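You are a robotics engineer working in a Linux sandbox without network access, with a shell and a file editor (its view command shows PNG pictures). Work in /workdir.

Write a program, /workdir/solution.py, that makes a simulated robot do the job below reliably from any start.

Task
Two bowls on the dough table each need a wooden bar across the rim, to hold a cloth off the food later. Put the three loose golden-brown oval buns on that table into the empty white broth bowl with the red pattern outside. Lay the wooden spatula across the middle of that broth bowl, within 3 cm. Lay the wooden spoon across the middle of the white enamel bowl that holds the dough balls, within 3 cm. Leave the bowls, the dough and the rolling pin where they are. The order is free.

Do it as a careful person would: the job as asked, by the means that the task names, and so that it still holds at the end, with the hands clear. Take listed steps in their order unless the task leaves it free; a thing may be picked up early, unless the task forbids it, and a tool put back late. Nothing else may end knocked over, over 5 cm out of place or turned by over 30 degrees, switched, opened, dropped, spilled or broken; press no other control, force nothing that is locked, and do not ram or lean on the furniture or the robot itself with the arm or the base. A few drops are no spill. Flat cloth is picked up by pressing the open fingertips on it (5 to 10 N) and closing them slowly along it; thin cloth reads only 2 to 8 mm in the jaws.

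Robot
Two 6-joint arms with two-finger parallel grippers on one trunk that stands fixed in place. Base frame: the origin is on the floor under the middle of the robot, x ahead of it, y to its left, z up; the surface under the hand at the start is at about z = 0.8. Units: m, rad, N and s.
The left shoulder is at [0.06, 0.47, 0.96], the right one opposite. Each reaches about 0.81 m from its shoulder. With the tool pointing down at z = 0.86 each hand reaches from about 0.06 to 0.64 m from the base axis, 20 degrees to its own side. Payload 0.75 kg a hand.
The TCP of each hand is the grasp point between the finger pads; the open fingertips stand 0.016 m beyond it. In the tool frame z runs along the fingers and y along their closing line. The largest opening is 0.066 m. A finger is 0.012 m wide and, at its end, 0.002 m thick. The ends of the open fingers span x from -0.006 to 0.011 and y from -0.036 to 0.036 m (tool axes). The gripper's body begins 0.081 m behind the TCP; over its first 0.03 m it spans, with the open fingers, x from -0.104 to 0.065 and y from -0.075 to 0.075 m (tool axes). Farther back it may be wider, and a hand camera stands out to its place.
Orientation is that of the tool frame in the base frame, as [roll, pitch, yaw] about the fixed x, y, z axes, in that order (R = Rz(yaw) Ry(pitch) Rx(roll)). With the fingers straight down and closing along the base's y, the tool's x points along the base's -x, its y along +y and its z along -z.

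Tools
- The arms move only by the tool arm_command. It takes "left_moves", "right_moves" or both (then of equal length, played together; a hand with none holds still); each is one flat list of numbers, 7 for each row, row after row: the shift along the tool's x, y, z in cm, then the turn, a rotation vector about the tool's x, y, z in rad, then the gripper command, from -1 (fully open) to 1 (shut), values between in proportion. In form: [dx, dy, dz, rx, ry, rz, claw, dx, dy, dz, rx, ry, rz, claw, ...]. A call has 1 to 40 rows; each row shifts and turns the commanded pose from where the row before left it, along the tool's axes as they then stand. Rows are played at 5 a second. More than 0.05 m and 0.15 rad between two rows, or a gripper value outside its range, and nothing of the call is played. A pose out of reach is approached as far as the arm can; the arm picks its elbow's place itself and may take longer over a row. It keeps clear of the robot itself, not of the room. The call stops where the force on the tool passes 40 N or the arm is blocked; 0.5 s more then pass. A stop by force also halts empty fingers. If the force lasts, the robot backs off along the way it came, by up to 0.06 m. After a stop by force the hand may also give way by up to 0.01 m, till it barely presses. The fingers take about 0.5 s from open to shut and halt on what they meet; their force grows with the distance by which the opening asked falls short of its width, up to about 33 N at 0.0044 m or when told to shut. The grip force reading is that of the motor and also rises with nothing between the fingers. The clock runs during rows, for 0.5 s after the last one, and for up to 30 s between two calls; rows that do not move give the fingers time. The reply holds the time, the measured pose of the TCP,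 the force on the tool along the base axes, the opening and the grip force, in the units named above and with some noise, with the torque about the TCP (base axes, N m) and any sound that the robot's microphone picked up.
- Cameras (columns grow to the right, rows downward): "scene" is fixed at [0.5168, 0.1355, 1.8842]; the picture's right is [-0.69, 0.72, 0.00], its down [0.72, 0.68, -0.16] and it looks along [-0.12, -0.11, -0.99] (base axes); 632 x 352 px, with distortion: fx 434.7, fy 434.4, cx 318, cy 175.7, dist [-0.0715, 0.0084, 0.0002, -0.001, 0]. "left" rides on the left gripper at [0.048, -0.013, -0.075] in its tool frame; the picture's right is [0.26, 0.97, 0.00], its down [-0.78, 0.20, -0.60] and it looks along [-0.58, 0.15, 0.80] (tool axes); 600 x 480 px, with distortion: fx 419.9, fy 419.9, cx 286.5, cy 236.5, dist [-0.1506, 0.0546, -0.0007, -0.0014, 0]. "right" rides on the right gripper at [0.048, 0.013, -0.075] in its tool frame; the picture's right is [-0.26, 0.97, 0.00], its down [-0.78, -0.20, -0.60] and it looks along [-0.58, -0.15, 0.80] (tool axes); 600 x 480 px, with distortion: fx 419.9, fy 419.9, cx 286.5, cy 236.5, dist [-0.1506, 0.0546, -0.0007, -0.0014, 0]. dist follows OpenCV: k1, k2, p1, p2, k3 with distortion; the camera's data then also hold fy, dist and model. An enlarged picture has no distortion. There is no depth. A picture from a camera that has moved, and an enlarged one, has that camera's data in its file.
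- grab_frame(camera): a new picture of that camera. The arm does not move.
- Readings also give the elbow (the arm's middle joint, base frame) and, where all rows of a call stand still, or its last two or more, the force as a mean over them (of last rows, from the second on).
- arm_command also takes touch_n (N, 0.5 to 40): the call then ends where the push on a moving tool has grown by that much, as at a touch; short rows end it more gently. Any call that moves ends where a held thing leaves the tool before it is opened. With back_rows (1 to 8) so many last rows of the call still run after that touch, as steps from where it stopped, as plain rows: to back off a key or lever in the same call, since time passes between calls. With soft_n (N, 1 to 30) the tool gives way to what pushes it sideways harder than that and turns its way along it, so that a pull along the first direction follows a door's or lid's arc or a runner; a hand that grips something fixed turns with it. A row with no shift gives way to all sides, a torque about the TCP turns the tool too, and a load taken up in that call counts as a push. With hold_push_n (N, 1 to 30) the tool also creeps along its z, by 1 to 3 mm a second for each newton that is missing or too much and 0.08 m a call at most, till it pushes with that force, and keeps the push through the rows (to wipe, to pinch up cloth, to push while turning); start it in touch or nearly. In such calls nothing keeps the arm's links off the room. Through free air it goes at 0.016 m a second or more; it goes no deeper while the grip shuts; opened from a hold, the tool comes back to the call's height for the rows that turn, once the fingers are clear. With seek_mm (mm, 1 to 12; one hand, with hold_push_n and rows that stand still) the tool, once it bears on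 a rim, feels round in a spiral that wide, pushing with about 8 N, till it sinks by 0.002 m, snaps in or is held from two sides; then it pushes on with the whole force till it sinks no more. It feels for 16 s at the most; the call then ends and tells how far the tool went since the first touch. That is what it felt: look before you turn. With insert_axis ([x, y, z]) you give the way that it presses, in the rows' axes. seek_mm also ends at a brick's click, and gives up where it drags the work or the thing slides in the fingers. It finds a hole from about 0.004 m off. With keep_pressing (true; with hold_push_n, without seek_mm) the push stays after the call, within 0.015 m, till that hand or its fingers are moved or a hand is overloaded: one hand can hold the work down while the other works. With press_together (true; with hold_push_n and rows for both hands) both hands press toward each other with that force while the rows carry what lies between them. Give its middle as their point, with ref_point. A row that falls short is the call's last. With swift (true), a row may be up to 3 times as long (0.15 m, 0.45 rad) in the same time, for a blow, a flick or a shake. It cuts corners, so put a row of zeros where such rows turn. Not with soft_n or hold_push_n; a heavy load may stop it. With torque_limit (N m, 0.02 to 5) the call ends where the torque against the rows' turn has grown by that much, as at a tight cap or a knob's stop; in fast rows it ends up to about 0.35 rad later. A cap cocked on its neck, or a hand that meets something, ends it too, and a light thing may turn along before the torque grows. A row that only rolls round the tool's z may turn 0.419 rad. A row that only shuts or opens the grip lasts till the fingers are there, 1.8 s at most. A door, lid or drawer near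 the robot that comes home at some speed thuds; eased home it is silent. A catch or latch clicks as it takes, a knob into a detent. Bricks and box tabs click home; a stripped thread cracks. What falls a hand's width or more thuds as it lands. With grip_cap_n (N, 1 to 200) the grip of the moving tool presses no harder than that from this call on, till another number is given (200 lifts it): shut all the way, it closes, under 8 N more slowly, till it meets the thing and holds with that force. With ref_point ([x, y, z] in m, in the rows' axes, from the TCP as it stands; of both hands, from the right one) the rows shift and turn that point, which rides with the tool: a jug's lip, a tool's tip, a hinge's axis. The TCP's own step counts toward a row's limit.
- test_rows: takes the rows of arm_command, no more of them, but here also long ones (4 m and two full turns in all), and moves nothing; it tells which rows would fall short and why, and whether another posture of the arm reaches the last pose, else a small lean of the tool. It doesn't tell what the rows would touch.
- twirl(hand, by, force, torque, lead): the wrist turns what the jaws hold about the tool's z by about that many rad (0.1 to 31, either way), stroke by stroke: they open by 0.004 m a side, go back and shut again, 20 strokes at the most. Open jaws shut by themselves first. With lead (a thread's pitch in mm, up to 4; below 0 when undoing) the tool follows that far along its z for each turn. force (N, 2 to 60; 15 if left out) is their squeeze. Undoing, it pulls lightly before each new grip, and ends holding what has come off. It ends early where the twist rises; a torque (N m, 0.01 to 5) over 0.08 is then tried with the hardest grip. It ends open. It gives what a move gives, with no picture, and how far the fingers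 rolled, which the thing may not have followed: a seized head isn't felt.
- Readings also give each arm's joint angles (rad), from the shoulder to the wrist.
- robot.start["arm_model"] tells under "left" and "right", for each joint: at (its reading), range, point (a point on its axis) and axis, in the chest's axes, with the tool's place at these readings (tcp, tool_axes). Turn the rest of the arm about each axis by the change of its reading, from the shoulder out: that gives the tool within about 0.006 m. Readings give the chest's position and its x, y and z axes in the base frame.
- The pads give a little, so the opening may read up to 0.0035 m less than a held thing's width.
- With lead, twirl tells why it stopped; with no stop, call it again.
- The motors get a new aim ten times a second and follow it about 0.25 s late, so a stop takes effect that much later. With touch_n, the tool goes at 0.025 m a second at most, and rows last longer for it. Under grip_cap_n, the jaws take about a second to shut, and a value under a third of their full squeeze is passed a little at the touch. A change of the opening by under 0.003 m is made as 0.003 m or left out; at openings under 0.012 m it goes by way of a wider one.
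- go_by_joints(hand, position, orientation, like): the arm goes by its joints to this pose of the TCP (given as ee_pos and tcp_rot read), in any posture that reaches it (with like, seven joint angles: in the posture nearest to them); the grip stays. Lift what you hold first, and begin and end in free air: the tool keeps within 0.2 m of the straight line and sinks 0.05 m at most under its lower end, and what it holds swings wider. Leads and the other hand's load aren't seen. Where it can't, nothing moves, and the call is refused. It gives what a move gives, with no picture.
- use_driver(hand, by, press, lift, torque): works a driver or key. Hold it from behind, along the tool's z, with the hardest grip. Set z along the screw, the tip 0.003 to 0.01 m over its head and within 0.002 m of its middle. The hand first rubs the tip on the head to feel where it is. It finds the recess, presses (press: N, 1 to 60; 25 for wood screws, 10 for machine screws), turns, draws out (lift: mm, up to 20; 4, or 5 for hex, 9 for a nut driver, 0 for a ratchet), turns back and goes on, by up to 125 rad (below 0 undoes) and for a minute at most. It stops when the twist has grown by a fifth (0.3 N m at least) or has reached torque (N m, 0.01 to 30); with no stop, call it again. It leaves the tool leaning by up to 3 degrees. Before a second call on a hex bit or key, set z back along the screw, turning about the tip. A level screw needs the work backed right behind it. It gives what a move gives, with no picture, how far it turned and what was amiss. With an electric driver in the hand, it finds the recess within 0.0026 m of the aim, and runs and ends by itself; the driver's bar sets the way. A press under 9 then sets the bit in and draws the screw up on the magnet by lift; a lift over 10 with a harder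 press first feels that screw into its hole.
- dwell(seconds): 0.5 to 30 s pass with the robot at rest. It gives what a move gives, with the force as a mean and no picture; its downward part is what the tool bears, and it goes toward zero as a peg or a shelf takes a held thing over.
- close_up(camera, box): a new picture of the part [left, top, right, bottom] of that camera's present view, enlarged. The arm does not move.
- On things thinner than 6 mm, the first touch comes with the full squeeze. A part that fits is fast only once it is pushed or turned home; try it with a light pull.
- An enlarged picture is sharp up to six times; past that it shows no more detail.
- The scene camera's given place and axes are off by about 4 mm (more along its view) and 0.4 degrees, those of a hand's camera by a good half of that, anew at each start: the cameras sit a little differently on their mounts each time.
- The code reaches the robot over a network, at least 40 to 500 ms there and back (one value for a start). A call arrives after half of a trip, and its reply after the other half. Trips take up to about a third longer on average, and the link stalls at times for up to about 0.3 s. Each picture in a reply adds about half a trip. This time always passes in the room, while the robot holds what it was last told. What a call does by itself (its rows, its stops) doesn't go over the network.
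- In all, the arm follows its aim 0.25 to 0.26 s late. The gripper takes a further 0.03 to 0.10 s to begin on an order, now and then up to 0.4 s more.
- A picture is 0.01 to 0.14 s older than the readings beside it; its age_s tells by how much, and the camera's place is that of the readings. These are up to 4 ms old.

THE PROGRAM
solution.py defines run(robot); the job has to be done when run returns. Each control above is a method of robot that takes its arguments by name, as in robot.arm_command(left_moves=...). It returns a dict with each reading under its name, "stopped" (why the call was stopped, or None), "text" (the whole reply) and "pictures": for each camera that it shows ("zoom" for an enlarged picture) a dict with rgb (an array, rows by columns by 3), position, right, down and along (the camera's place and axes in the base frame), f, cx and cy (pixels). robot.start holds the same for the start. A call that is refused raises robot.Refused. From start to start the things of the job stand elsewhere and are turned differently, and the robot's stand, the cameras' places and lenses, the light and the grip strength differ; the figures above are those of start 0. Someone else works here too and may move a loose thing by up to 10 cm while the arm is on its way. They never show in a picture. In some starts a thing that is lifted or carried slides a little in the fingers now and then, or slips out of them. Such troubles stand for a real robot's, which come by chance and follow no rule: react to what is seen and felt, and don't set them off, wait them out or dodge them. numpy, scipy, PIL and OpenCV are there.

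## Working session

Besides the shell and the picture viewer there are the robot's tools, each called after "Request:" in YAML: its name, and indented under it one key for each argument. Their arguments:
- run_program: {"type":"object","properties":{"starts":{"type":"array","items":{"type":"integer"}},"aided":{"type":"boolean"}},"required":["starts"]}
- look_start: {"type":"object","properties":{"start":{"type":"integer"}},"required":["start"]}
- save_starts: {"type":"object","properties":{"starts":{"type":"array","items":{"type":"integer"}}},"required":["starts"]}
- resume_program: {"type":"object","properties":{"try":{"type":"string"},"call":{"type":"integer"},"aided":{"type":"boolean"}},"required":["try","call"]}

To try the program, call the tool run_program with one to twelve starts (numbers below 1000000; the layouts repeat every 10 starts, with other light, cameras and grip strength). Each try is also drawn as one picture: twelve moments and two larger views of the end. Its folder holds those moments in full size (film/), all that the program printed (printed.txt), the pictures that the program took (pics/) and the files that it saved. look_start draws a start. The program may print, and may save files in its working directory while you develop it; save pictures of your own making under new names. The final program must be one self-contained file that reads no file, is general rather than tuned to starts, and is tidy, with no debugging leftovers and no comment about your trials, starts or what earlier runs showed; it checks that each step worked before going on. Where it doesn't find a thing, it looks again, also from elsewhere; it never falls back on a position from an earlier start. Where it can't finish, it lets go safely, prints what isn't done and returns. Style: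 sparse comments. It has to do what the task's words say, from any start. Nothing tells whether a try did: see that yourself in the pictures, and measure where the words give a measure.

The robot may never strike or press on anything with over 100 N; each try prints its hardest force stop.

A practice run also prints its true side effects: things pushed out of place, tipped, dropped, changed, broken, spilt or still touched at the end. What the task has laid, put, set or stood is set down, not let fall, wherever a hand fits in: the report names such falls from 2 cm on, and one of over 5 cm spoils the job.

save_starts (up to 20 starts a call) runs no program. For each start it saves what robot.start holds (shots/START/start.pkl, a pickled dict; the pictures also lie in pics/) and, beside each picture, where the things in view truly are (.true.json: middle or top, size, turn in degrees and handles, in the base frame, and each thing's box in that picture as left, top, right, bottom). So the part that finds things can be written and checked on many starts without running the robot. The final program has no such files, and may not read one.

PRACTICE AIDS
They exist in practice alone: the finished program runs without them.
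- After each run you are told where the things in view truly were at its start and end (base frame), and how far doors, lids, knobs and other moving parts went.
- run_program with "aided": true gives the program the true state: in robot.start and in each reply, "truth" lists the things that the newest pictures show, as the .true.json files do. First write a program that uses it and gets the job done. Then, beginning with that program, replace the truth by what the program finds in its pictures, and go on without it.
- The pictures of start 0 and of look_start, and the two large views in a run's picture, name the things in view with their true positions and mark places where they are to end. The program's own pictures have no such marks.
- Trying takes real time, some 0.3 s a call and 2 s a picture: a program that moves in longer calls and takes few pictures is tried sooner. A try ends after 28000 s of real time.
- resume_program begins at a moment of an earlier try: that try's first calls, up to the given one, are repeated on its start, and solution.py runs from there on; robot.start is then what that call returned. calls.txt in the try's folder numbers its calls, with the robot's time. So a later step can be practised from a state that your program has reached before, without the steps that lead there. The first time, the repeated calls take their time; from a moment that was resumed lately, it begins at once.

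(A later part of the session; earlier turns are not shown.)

Request:
run_program:
  starts: [0]
  aided: true

```text
start 0: the program crashed; ended at 8 s after 5 calls; force stops 0; side effects: none; picture: runs/002_start0/film.png
truly, at the start (base frame, m): baursak middle [0.321, 0.209, 0.814], turned -10.0 degrees; broth bowl middle [0.5, 0.16, 0.836], turned 90.0 degrees; baursak middle [0.366, 0.0, 0.814], turned -35.0 degrees; baursak middle [0.373, 0.066, 0.814], turned 1.0 degrees; wooden spoon middle [0.444, -0.303, 0.808], turned -180.0 degrees; enamel bowl middle [0.53, -0.06, 0.835], turned 90.0 degrees; wooden spatula middle [0.412, 0.32, 0.806], turned -180.0 degrees; chilled dough ball middle [0.487, -0.085, 0.821], turned 90.0 degrees; chilled dough ball middle [0.53, -0.025, 0.82], turned 90.0 degrees; chilled dough ball middle [0.573, -0.085, 0.822], turned 90.0 degrees; rolling pin middle [0.625, 0.24, 0.824], turned -90.0 degrees
truly, at the end (base frame, m): baursak middle [0.321, 0.209, 0.814], turned -10.0 degrees; broth bowl middle [0.5, 0.16, 0.836], turned 90.0 degrees; baursak middle [0.366, 0.0, 0.814], turned -35.0 degrees; baursak middle [0.373, 0.066, 0.814], turned 1.0 degrees; wooden spoon middle [0.444, -0.303, 0.808], turned -180.0 degrees; enamel bowl middle [0.53, -0.06, 0.835], turned 90.0 degrees; wooden spatula middle [0.412, 0.32, 0.806], turned -180.0 degrees
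_width: 0.0661
right_grip_force: 0.1
right_joint angles: [1.054, 0.291, 0.0, 1.185, 0.0, 1.679, 1.054]
right_elbow: [0.131, -0.3449, 1.23]
left joints allow a turn about the tool's z of: [3.316, -2.618]
chest position: [-0.0, 0.0, 0.9598]
chest axes: [[1.0, 0.0, 0.0], [0.0, 1.0, 0.0], [0.0, 0.0, 1.0]]
dict_keys(['stopped', 'text', 't', 'left_ee_pos', 'left_tcp_rot', 'left_contact_force', 'left_ft_torque', 'left_grip_width', 'left_grip_force', 'left_joint angles', 'left_elbow', 'right_ee_pos', 'right_tcp_rot', 'right_contact_force', 'right_ft_torque', 'right_grip_width', 'right_grip_force', 'right_joint angles', 'right_elbow', "left joints allow a turn about the tool's z of", 'chest position', 'chest axes', 'truth', 'pictures'])
== go [] None
err [2.9 0.6 0.2] [ 0.49 -0.11  0.21] 5.6 3.476987600326538 [8.3, 4.1, 5.5]
== zero [] None
[ 0.2024 -0.4202  1.0798] [0.2013 0.4192 1.0799] 6.7
== zero [] None
[ 0.2023 -0.4202  1.0796] [0.2012 0.4192 1.0798] 7.7
== scene ['scene'] None
taken
[{'name': 'baursak', 'centre': [0.321, 0.209, 0.814], 'size': [0.049, 0.039, 0.029], 'yaw': -10.0, 'tilt': 0, 'foot_top_z': [0.8, 0.829]}, {'name': 'broth bowl', 'centre': [0.5, 0.16, 0.836], 'size': [0.16, 0.152, 0.073], 'yaw': 90.0, 'tilt': 0, 'foot_top_z': [0.8, 0.873]}, {'name': 'baursak', 'centre': [0.366, 0.0, 0.814], 'size': [0.049, 0.039, 0.029], 'yaw': -35.0, 'tilt': 0, 'foot_top_z': [0.8, 0.829]}, {'name': 'baursak', 'centre': [0.373, 0.066, 0.814], 'size': [0.049, 0.039, 0.029], 'yaw': 1.0, 'tilt': 0, 'foot_top_z': [0.8, 0.829]}, {'name': 'wooden spoon', 'centre': [0.444, -0.303, 0.808], 'size': [0.299, 0.048, 0.016], 'yaw': -180.0, 'tilt': 0, 'foot_top_z': [0.8, 0.816], 'handles': [[0.504, -0.303, 0.806]]}, {'name': 'enamel bowl', 'centre': [0.53, -0.06, 0.835], 'size': [0.22, 0.22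, 0.071], 'yaw': 90.0, 'tilt': 0, 'foot_top_z': [0.8, 0.871]}, {'name': 'wooden spatula', 'centre': [0.412, 0.32, 0.806], 'size': [0.297, 0.057, 0.011], 'yaw': -180.0, 'tilt': 0, 'foot_top_z': [0.8, 0.811], 'handles': [[0.473, 0.32, 0.806]]}]
Traceback (most recent call last):
  File "solution.py", line 40, in run
    b=T[n]['box']; z=rec('zoom '+n,robot.close_up(camera='scene',box=[max(0,b[0]-8),max(0,b[1]-8),min(632,b[2]+8),min(352,b[3]+8)]))
      ~~~~^^^^^^^
KeyError: 'box'
```

```bash
cd /workdir; ls runs/002_start0; cat runs/002_start0/calls.txt; head -12 runs/002_start0/printed.txt; python3 - <<'EOF'
s=open('solution.py').read()
s=s.replace("b=T[n]['box'];","P=s['pictures']['scene']; d=np.array(T[n]['centre'])-P['position']; u=P['cx']+P['f']*(d@P['right'])/(d@P['along']); v=P['cy']+P['f']*(d@P['down'])/(d@P['along']); b=[int(u-50),int(v-50),int(u+50),int(v+50)];")
open('solution.py','w').write(s)
EOF
```

```text
calls.txt
film
film.png
log.pkl
pics
printed.txt
solution.py
1 2.6 s arm_command
2 5.6 s arm_command
3 6.7 s arm_command
4 7.7 s arm_command
5 7.8 s grab_frame
== start ['scene', 'right', 'left'] None
['Refused', '__class__', '__delattr__', '__dict__', '__dir__', '__doc__', '__eq__', '__firstlineno__', '__format__', '__ge__', '__getattr__', '__getattribute__', '__getstate__', '__gt__', '__hash__', '__init__', '__init_subclass__', '__le__', '__lt__', '__module__', '__ne__', '__new__', '__reduce__', '__reduce_ex__', '__repr__', '__setattr__', '__sizeof__', '__static_attributes__', '__str__', '__subclasshook__', '__weakref__', '_answer', '_n', 'start'] /workdir/runs/002_start0
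== go [] None
err [ 2.5 -2.   1.1] [-0.38 -0.    0.09] 2.6 3.0823845863342285 [8.3, -3.2, 6.0]
t: 2.6
left_ee_pos: [0.2025, 0.418, 1.0811]
left_tcp_rot: [-3.135, 0.0, -3.14]
left_contact_force: [8.3, -3.2, 6.0]
left_ft_torque: [-0.03, -0.37, 0.03]
left_grip_width: 0.0661
left_grip_force: 0.1
left_joint angles: [0.342, -0.688, 0.0, 2.087, 0.007, 1.74, 0.346]
```

Request:
run_program:
  starts: [0]
  aided: true

```text
start 0: the program ran to its end; ended at 20 s after 22 calls; force stops 0; side effects: none; picture: runs/003_start0/film.png
truly, at the start (base frame, m): baursak middle [0.321, 0.209, 0.814], turned -10.0 degrees; broth bowl middle [0.5, 0.16, 0.836], turned 90.0 degrees; baursak middle [0.366, 0.0, 0.814], turned -35.0 degrees; baursak middle [0.373, 0.066, 0.814], turned 1.0 degrees; wooden spoon middle [0.444, -0.303, 0.808], turned -180.0 degrees; enamel bowl middle [0.53, -0.06, 0.835], turned 90.0 degrees; wooden spatula middle [0.412, 0.32, 0.806], turned -180.0 degrees; chilled dough ball middle [0.487, -0.085, 0.821], turned 90.0 degrees; chilled dough ball middle [0.53, -0.025, 0.82], turned 90.0 degrees; chilled dough ball middle [0.573, -0.085, 0.822], turned 90.0 degrees; rolling pin middle [0.625, 0.24, 0.824], turned -90.0 degrees
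truly, at the end (base frame, m): baursak middle [0.321, 0.209, 0.814], turned -10.0 degrees; broth bowl middle [0.5, 0.16, 0.836], turned 90.0 degrees; baursak middle [0.366, 0.0, 0.814], turned -35.0 degrees; baursak middle [0.373, 0.066, 0.814], turned 1.0 degrees; wooden spoon middle [0.444, -0.303, 0.808], turned -180.0 degrees; enamel bowl middle [0.53, -0.06, 0.835], turned 90.0 degrees; wooden spatula middle [0.412, 0.32, 0.806], turned -180.0 degrees; chilled dough ball middle [0.53, -0.025, 0.82], turned 90.0 degrees; chilled dough ball middle [0.487, -0.085, 0.821], turned 90.0 degrees; chilled dough ball middle [0.573, -0.085, 0.822], turned 90.0 degrees; lump of dough middle [0.646, -0.242, 0.821]; rolling pin middle [0.625, 0.24, 0.824], turned -90.0 degrees; saucer middle [0.655, -0.52, 0.809], turned -90.0 degrees; wafer iron switch middle [0.78, -0.34, 0.824], turned to -12.0 degrees (shut -12.0, open 12.0)
truly, parts that move: wafer iron switch turns from -12 (shut) to 12 (open) degrees: -12 at the start, -12 to -12 on the way, -12 at the end
71 m and 0.0 rad; no clear posture reaches the last pose from here)', 'left hand would fall short': 'row 1 (row 1: joint 2 at its end (1 is at the shoulder); short by 0.271 m and 0.0 rad; no clear posture reaches the last pose from here)', 'truth': [{'name': 'baursak', 'centre': [0.321, 0.209, 0.814], 'size': [0.049, 0.039, 0.029], 'yaw': -10.0, 'tilt': 0, 'foot_top_z': [0.8, 0.829]}, {'name': 'broth bowl', 'centre': [0.5, 0.16, 0.836], 'size': [0.16, 0.152, 0.073], 'yaw': 90.0, 'tilt': 0, 'foot_top_z': [0.8, 0.873]}, {'name': 'baursak', 'centre': [0.366, 0.0, 0.814], 'size': [0.049, 0.039, 0.029], 'yaw': -35.0, 'tilt': 0, 'foot_top_z': [0.8, 0.829]}, {'name': 'baursak', 'centre': [0.373, 0.066, 0.814], 'size':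 [0.049, 0.039, 0.029], 'yaw': 1.0, 'tilt': 0, 'foot_top_z': [0.8, 0.829]}, {'name': 'wooden spoon', 'centre': [0.444, -0.303, 0.808], 'size': [0.299, 0.048, 0.016], 'yaw': -180.0, 'tilt': 0, 'foot_top_z': [0.8, 0.816], 'handles': [[0.504, -0.303, 0.806]]}, {'name': 'enamel bowl', 'centre': [0.53, -0.06, 0.835], 'size': [0.22, 0.22, 0.071], 'yaw': 90.0, 'tilt': 0, 'foot_top_z': [0.8, 0.871]}, {'name': 'wooden spatula', 'centre': [0.412, 0.32, 0.806], 'size': [0.297, 0.057, 0.011], 'yaw': -180.0, 'tilt': 0, 'foot_top_z': [0.8, 0.811], 'handles': [[0.473, 0.32, 0.806]]}, {'name': 'chilled dough ball', 'centre': [0.53, -0.025, 0.82], 'size': [0.056, 0.055, 0.032], 'yaw': 90.0, 'tilt': 0, 'foot_top_z': [0.804, 0.836]}, {'name': 'chilled dough ball', 'centre': [0.487, -0.085, 0.821], 'size': [0.06, 0.058, 0.034], 'yaw': 90.0, 'tilt': 0, 'foot_top_z': [0.804, 0.838]}, {'name': 'chilled dough ball', 'centre': [0.573, -0.085, 0.822], 'size': [0.064, 0.061, 0.036], 'yaw': 90.0, 'tilt': 1, 'foot_top_z': [0.803, 0.841]}, {'name': 'lump of dough', 'centre': [0.646, -0.242, 0.821], 'corners': [[0.604, -0.208, 0.822], [0.623, -0.29, 0.814], [0.692, -0.269, 0.822], [0.669, -0.193, 0.825]], 'top_z': 0.848}, {'name': 'rolling pin', 'centre': [0.625, 0.24, 0.824], 'size': [0.357, 0.047, 0.047], 'yaw': -90.0, 'tilt': 0, 'foot_top_z': [0.8, 0.847], 'handles': [[0.625, 0.385, 0.824], [0.625, 0.096, 0.824]]}, {'name': 'saucer', 'centre': [0.655, -0.52, 0.809], 'size': [0.15, 0.143, 0.019], 'yaw': -90.0, 'tilt': 0, 'foot_top_z': [0.8, 0.819]}, {'name': 'wafer iron switch', 'centre': [0.78, -0.34, 0.824], 'handles': [[0.777, -0.34, 0.824]], 'moves': 'turns', 'axis': [0.0, 1.0, 0.0], 'pivot': [0.785, -0.34, 0.825], 'now': -12.0, 'shut_open': [-12.0, 12.0]}], 'pictures': {}}
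```

```bash
cd /workdir; ls runs/003_start0/pics; grep -E "^(==|err|taken)" runs/003_start0/printed.txt | cut -c1-420; python3 -c "
import pickle,cv2,numpy as np
L=pickle.load(open('runs/003_start0/log.pkl','rb'))
Z=[r['pictures']['zoom']['rgb'] for t,r in L if t.startswith('zoom')]
print([z.shape for z in Z])
Z=[cv2.resize(z,(500,500),interpolation=cv2.INTER_AREA) for z in Z]
cv2.imwrite('w/a.png',np.vstack([np.hstack(Z[:3]),np.hstack(Z[3:6])])[:,:,::-1])
H=[list(r['pictures'].values())[0]['rgb'] for t,r in L if t=='hand']
cv2.imwrite('w/b.png',np.vstack([np.hstack(H[:2]),np.hstack(H[2:4])])[:,:,::-1])
"
```

```text
000_left.json
000_left.png
000_right.json
000_right.png
000_scene.json
000_scene.png
006_scene.json
006_scene.png
007_zoom.json
007_zoom.png
008_zoom.json
008_zoom.png
009_zoom.json
009_zoom.png
010_zoom.json
010_zoom.png
011_zoom.json
011_zoom.png
012_zoom.json
012_zoom.png
015_right.json
015_right.png
018_right.json
018_right.png
021_left.json
021_left.png
024_left.json
024_left.png
== start ['scene', 'right', 'left'] None
== go [] None
err [ 2.1 -2.1  0.6] [-0.38  0.   -0.09] 2.6 5.778284072875977 [8.3, -3.3, 5.9]
== go [] None
err [2.9 0.6 0.3] [ 0.49 -0.11  0.21] 5.6 4.816072463989258 [8.3, 4.1, 5.5]
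== zero [] None
== zero [] None
== scene ['scene'] None
taken
== zoom wooden spoon ['zoom'] None
== zoom wooden spatula ['zoom'] None
== zoom broth bowl ['zoom'] None
== zoom enamel bowl ['zoom'] None
== zoom baursak ['zoom'] None
== zoom all ['zoom'] None
== go [] None
err [-6.5 -6.  -0.3] [-0.03  0.42 -0.11] 11.3 5.292985200881958 [-8.7, -7.6, -2.7]
== go [] None
err [6.4 4.7 4.6] [ 0.44 -0.96 -0.05] 12.5 2.313807249069214 [1.9, 0.6, 7.1]
== hand ['right'] None
== go [] None
err [-2.1  1.6 -0.2] [ 0.19  0.53 -0.23] 13.9 2.2000062465667725 [-3.2, -0.2, 4.6]
== hand ['right'] None
== go [] None
err [0.2 3.1 0.2] [ 0.38 -0.29 -0.02] 17.6 6.455664396286011 [-13.9, 18.5, -7.1]
== go [] None
err [ 2.2 -2.5  5.9] [-0.15 -0.29  0.02] 18.8 1.4908301830291748 [1.7, -2.5, 4.7]
== hand ['left'] None
== go [] None
err [-0.7 -0.7 -0.1] [-0.21  0.17  0.09] 20.0 1.317138671875 [1.1, -3.1, 6.0]
== hand ['left'] None
[(351, 632, 3), (351, 632, 3), (351, 632, 3), (351, 632, 3), (351, 632, 3), (351, 632, 3)]
```

View /workdir/w/a.png

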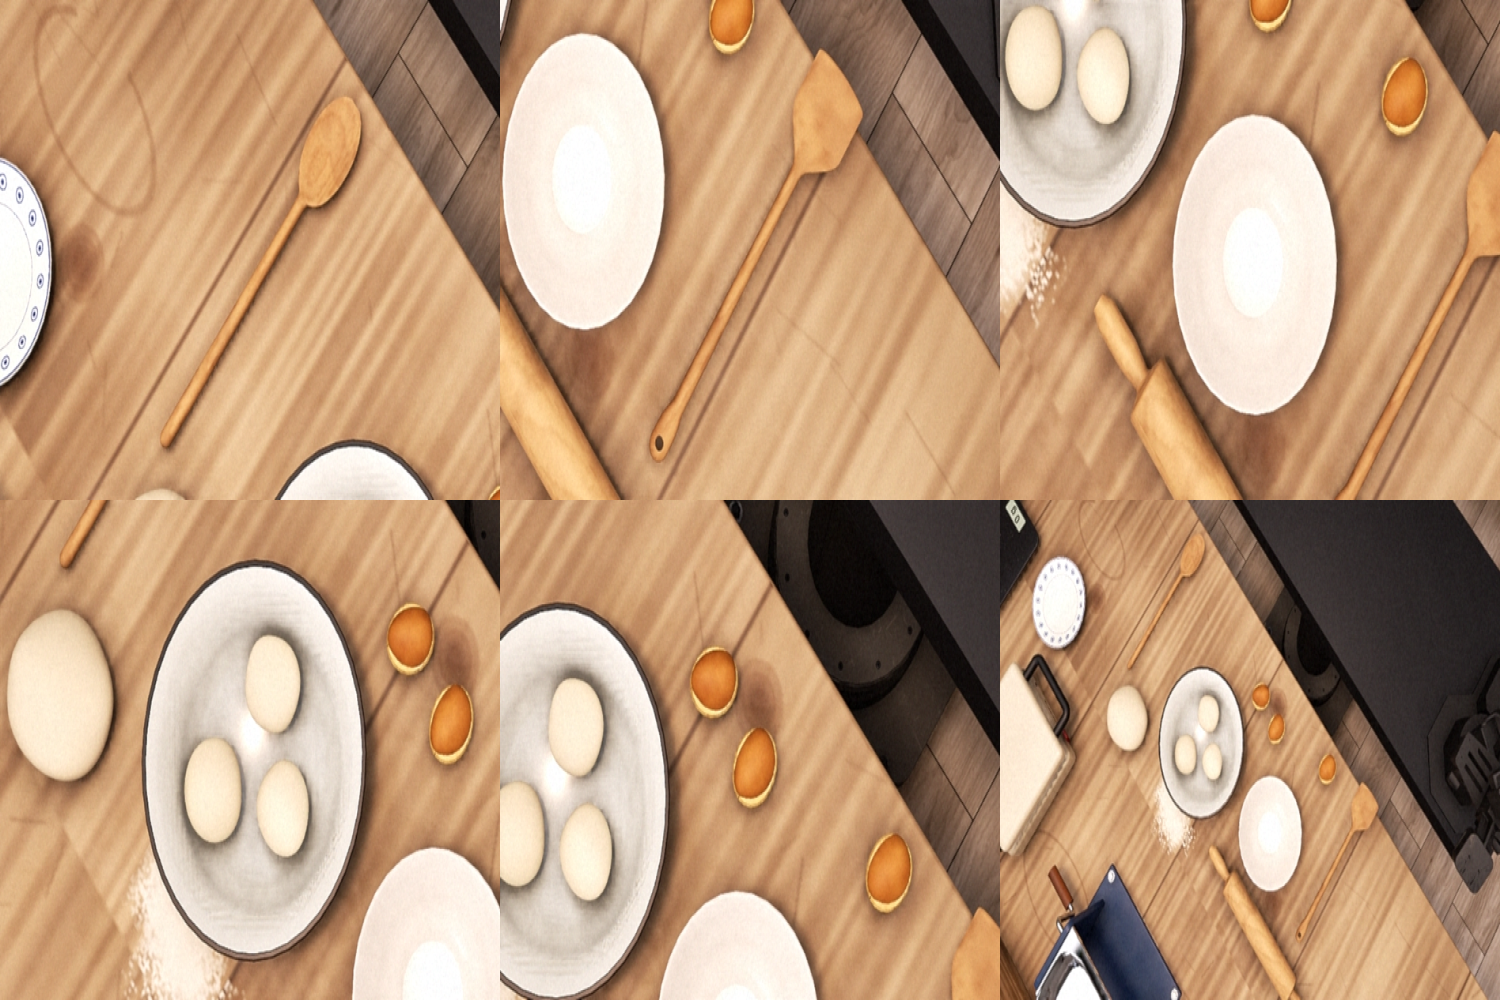

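View /workdir/w/b.png

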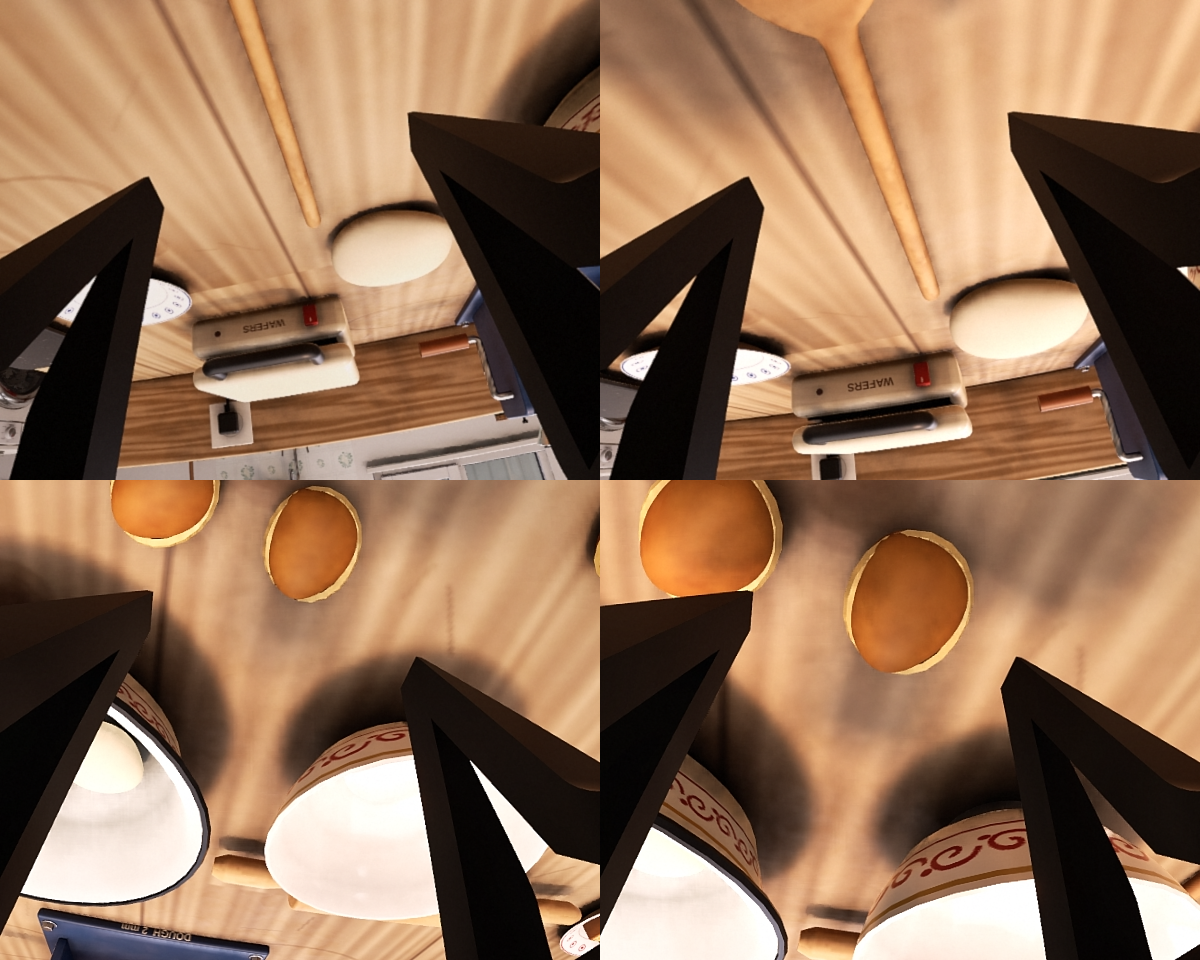

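```bash
cd /workdir; cat runs/003_start0/pics/007_zoom.json; echo; cat runs/003_start0/pics/012_zoom.json; echo; cat > solution.py <<'EOF'
import numpy as np, pickle, time, os
from scipy.spatial.transform import Rotation as Rot

def pose(r,h):
    return np.array(r[h+'_ee_pos']), Rot.from_euler('xyz', r[h+'_tcp_rot']).as_matrix()
R0=np.diag([-1.,1,-1])
def ori(yaw,tilt):
    return Rot.from_euler('z',yaw,degrees=True).as_matrix()@Rot.from_euler('y',-tilt,degrees=True).as_matrix()@R0
def rows(p,R,p1,R1,claw,step=0.04,n=None):
    rv=Rot.from_matrix(R.T@R1).as_rotvec()
    n=n or int(max(1,np.ceil(np.linalg.norm(p1-p)/step),np.ceil(np.linalg.norm(rv)/0.12)))
    out=[]
    for i in range(n):
        Ri=R@Rot.from_rotvec(rv*i/n).as_matrix()
        out+=list(Ri.T@(p1-p)/n*100)+list(rv/n)+[claw]
    return [float(x) for x in out]
def run(robot):
    log=[]
    def rec(tag,r):
        log.append((tag,r)); return r
    r=rec('start',robot.start)
    def go(h,p1,R1,claw=-1,**k):
        nonlocal r
        p,R=pose(r,h)
        r=rec('go',robot.arm_command(**{h+'_moves':rows(p,R,np.array(p1),R1,claw)},**k))
    r=robot.arm_command(left_moves=rows(*pose(r,'left'),np.array([0.13,0.2,1.08]),ori(-45,0),-1,n=9),right_moves=rows(*pose(r,'right'),np.array([0.13,-0.2,1.08]),ori(45,0),-1,n=9))
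    s=rec('scene',robot.grab_frame(camera='scene'))
    P=s['pictures']['scene']
    def zoom(tag,c,half):
        d=np.array(c)-P['position']; u=P['cx']+P['f']*(d@P['right'])/(d@P['along']); v=P['cy']+P['f']*(d@P['down'])/(d@P['along']); k=half*P['f']/(d@P['along'])
        b=[max(0,int(u-k)),max(0,int(v-k)),min(632,int(u+k)),min(352,int(v+k))]
        rec(tag,robot.close_up(camera='scene',box=b))
    try:
        zoom('zR',[0.47,-0.3,0.8],0.24)
        zoom('zM',[0.47,0.04,0.8],0.24)
        zoom('zL',[0.45,0.35,0.8],0.24)
        T={t['name']:t for t in s['truth']}
        c=T['wooden spoon']['centre']
        go('right',[c[0]-0.12,c[1],0.98],ori(0,30))
        go('right',[c[0]-0.06,c[1],0.875],ori(0,30))
        rec('spoon',robot.grab_frame(camera='right'))
        c=T['wooden spatula']['centre']
        go('left',[c[0]-0.08,c[1],0.98],ori(0,15))
        go('left',[c[0]-0.045,c[1],0.875],ori(0,15))
        rec('spatula',robot.grab_frame(camera='left'))
        c=max((t['centre'] for t in s['truth'] if t['name']=='baursak'),key=lambda c:c[1])
        go('left',[c[0],c[1],0.92],ori(-20,0))
        rec('bun',robot.grab_frame(camera='left'))
        c=T['broth bowl']['centre']
        go('left',[c[0]-0.04,c[1]+0.02,0.95],ori(-30,15))
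        rec('broth',robot.grab_frame(camera='left'))
        zoom('zB',c,0.15)
    finally:
        pickle.dump(log,open('log.pkl','wb'))
EOF
```

```text
{"position": [0.5168, 0.1355, 1.8842], "right": [-0.6892, 0.7246, 0.0], "down": [0.7151, 0.6802, -0.1609], "along": [-0.1166, -0.1109, -0.987], "f": 1292.4, "cx": 628.8, "cy": 385.8, "age_s": 0.056}
{"position": [0.5168, 0.1355, 1.8842], "right": [-0.6892, 0.7246, 0.0], "down": [0.7151, 0.6802, -0.1609], "along": [-0.1166, -0.1109, -0.987], "f": 498.7, "cx": 325.2, "cy": 146.6, "age_s": 0.053}
```

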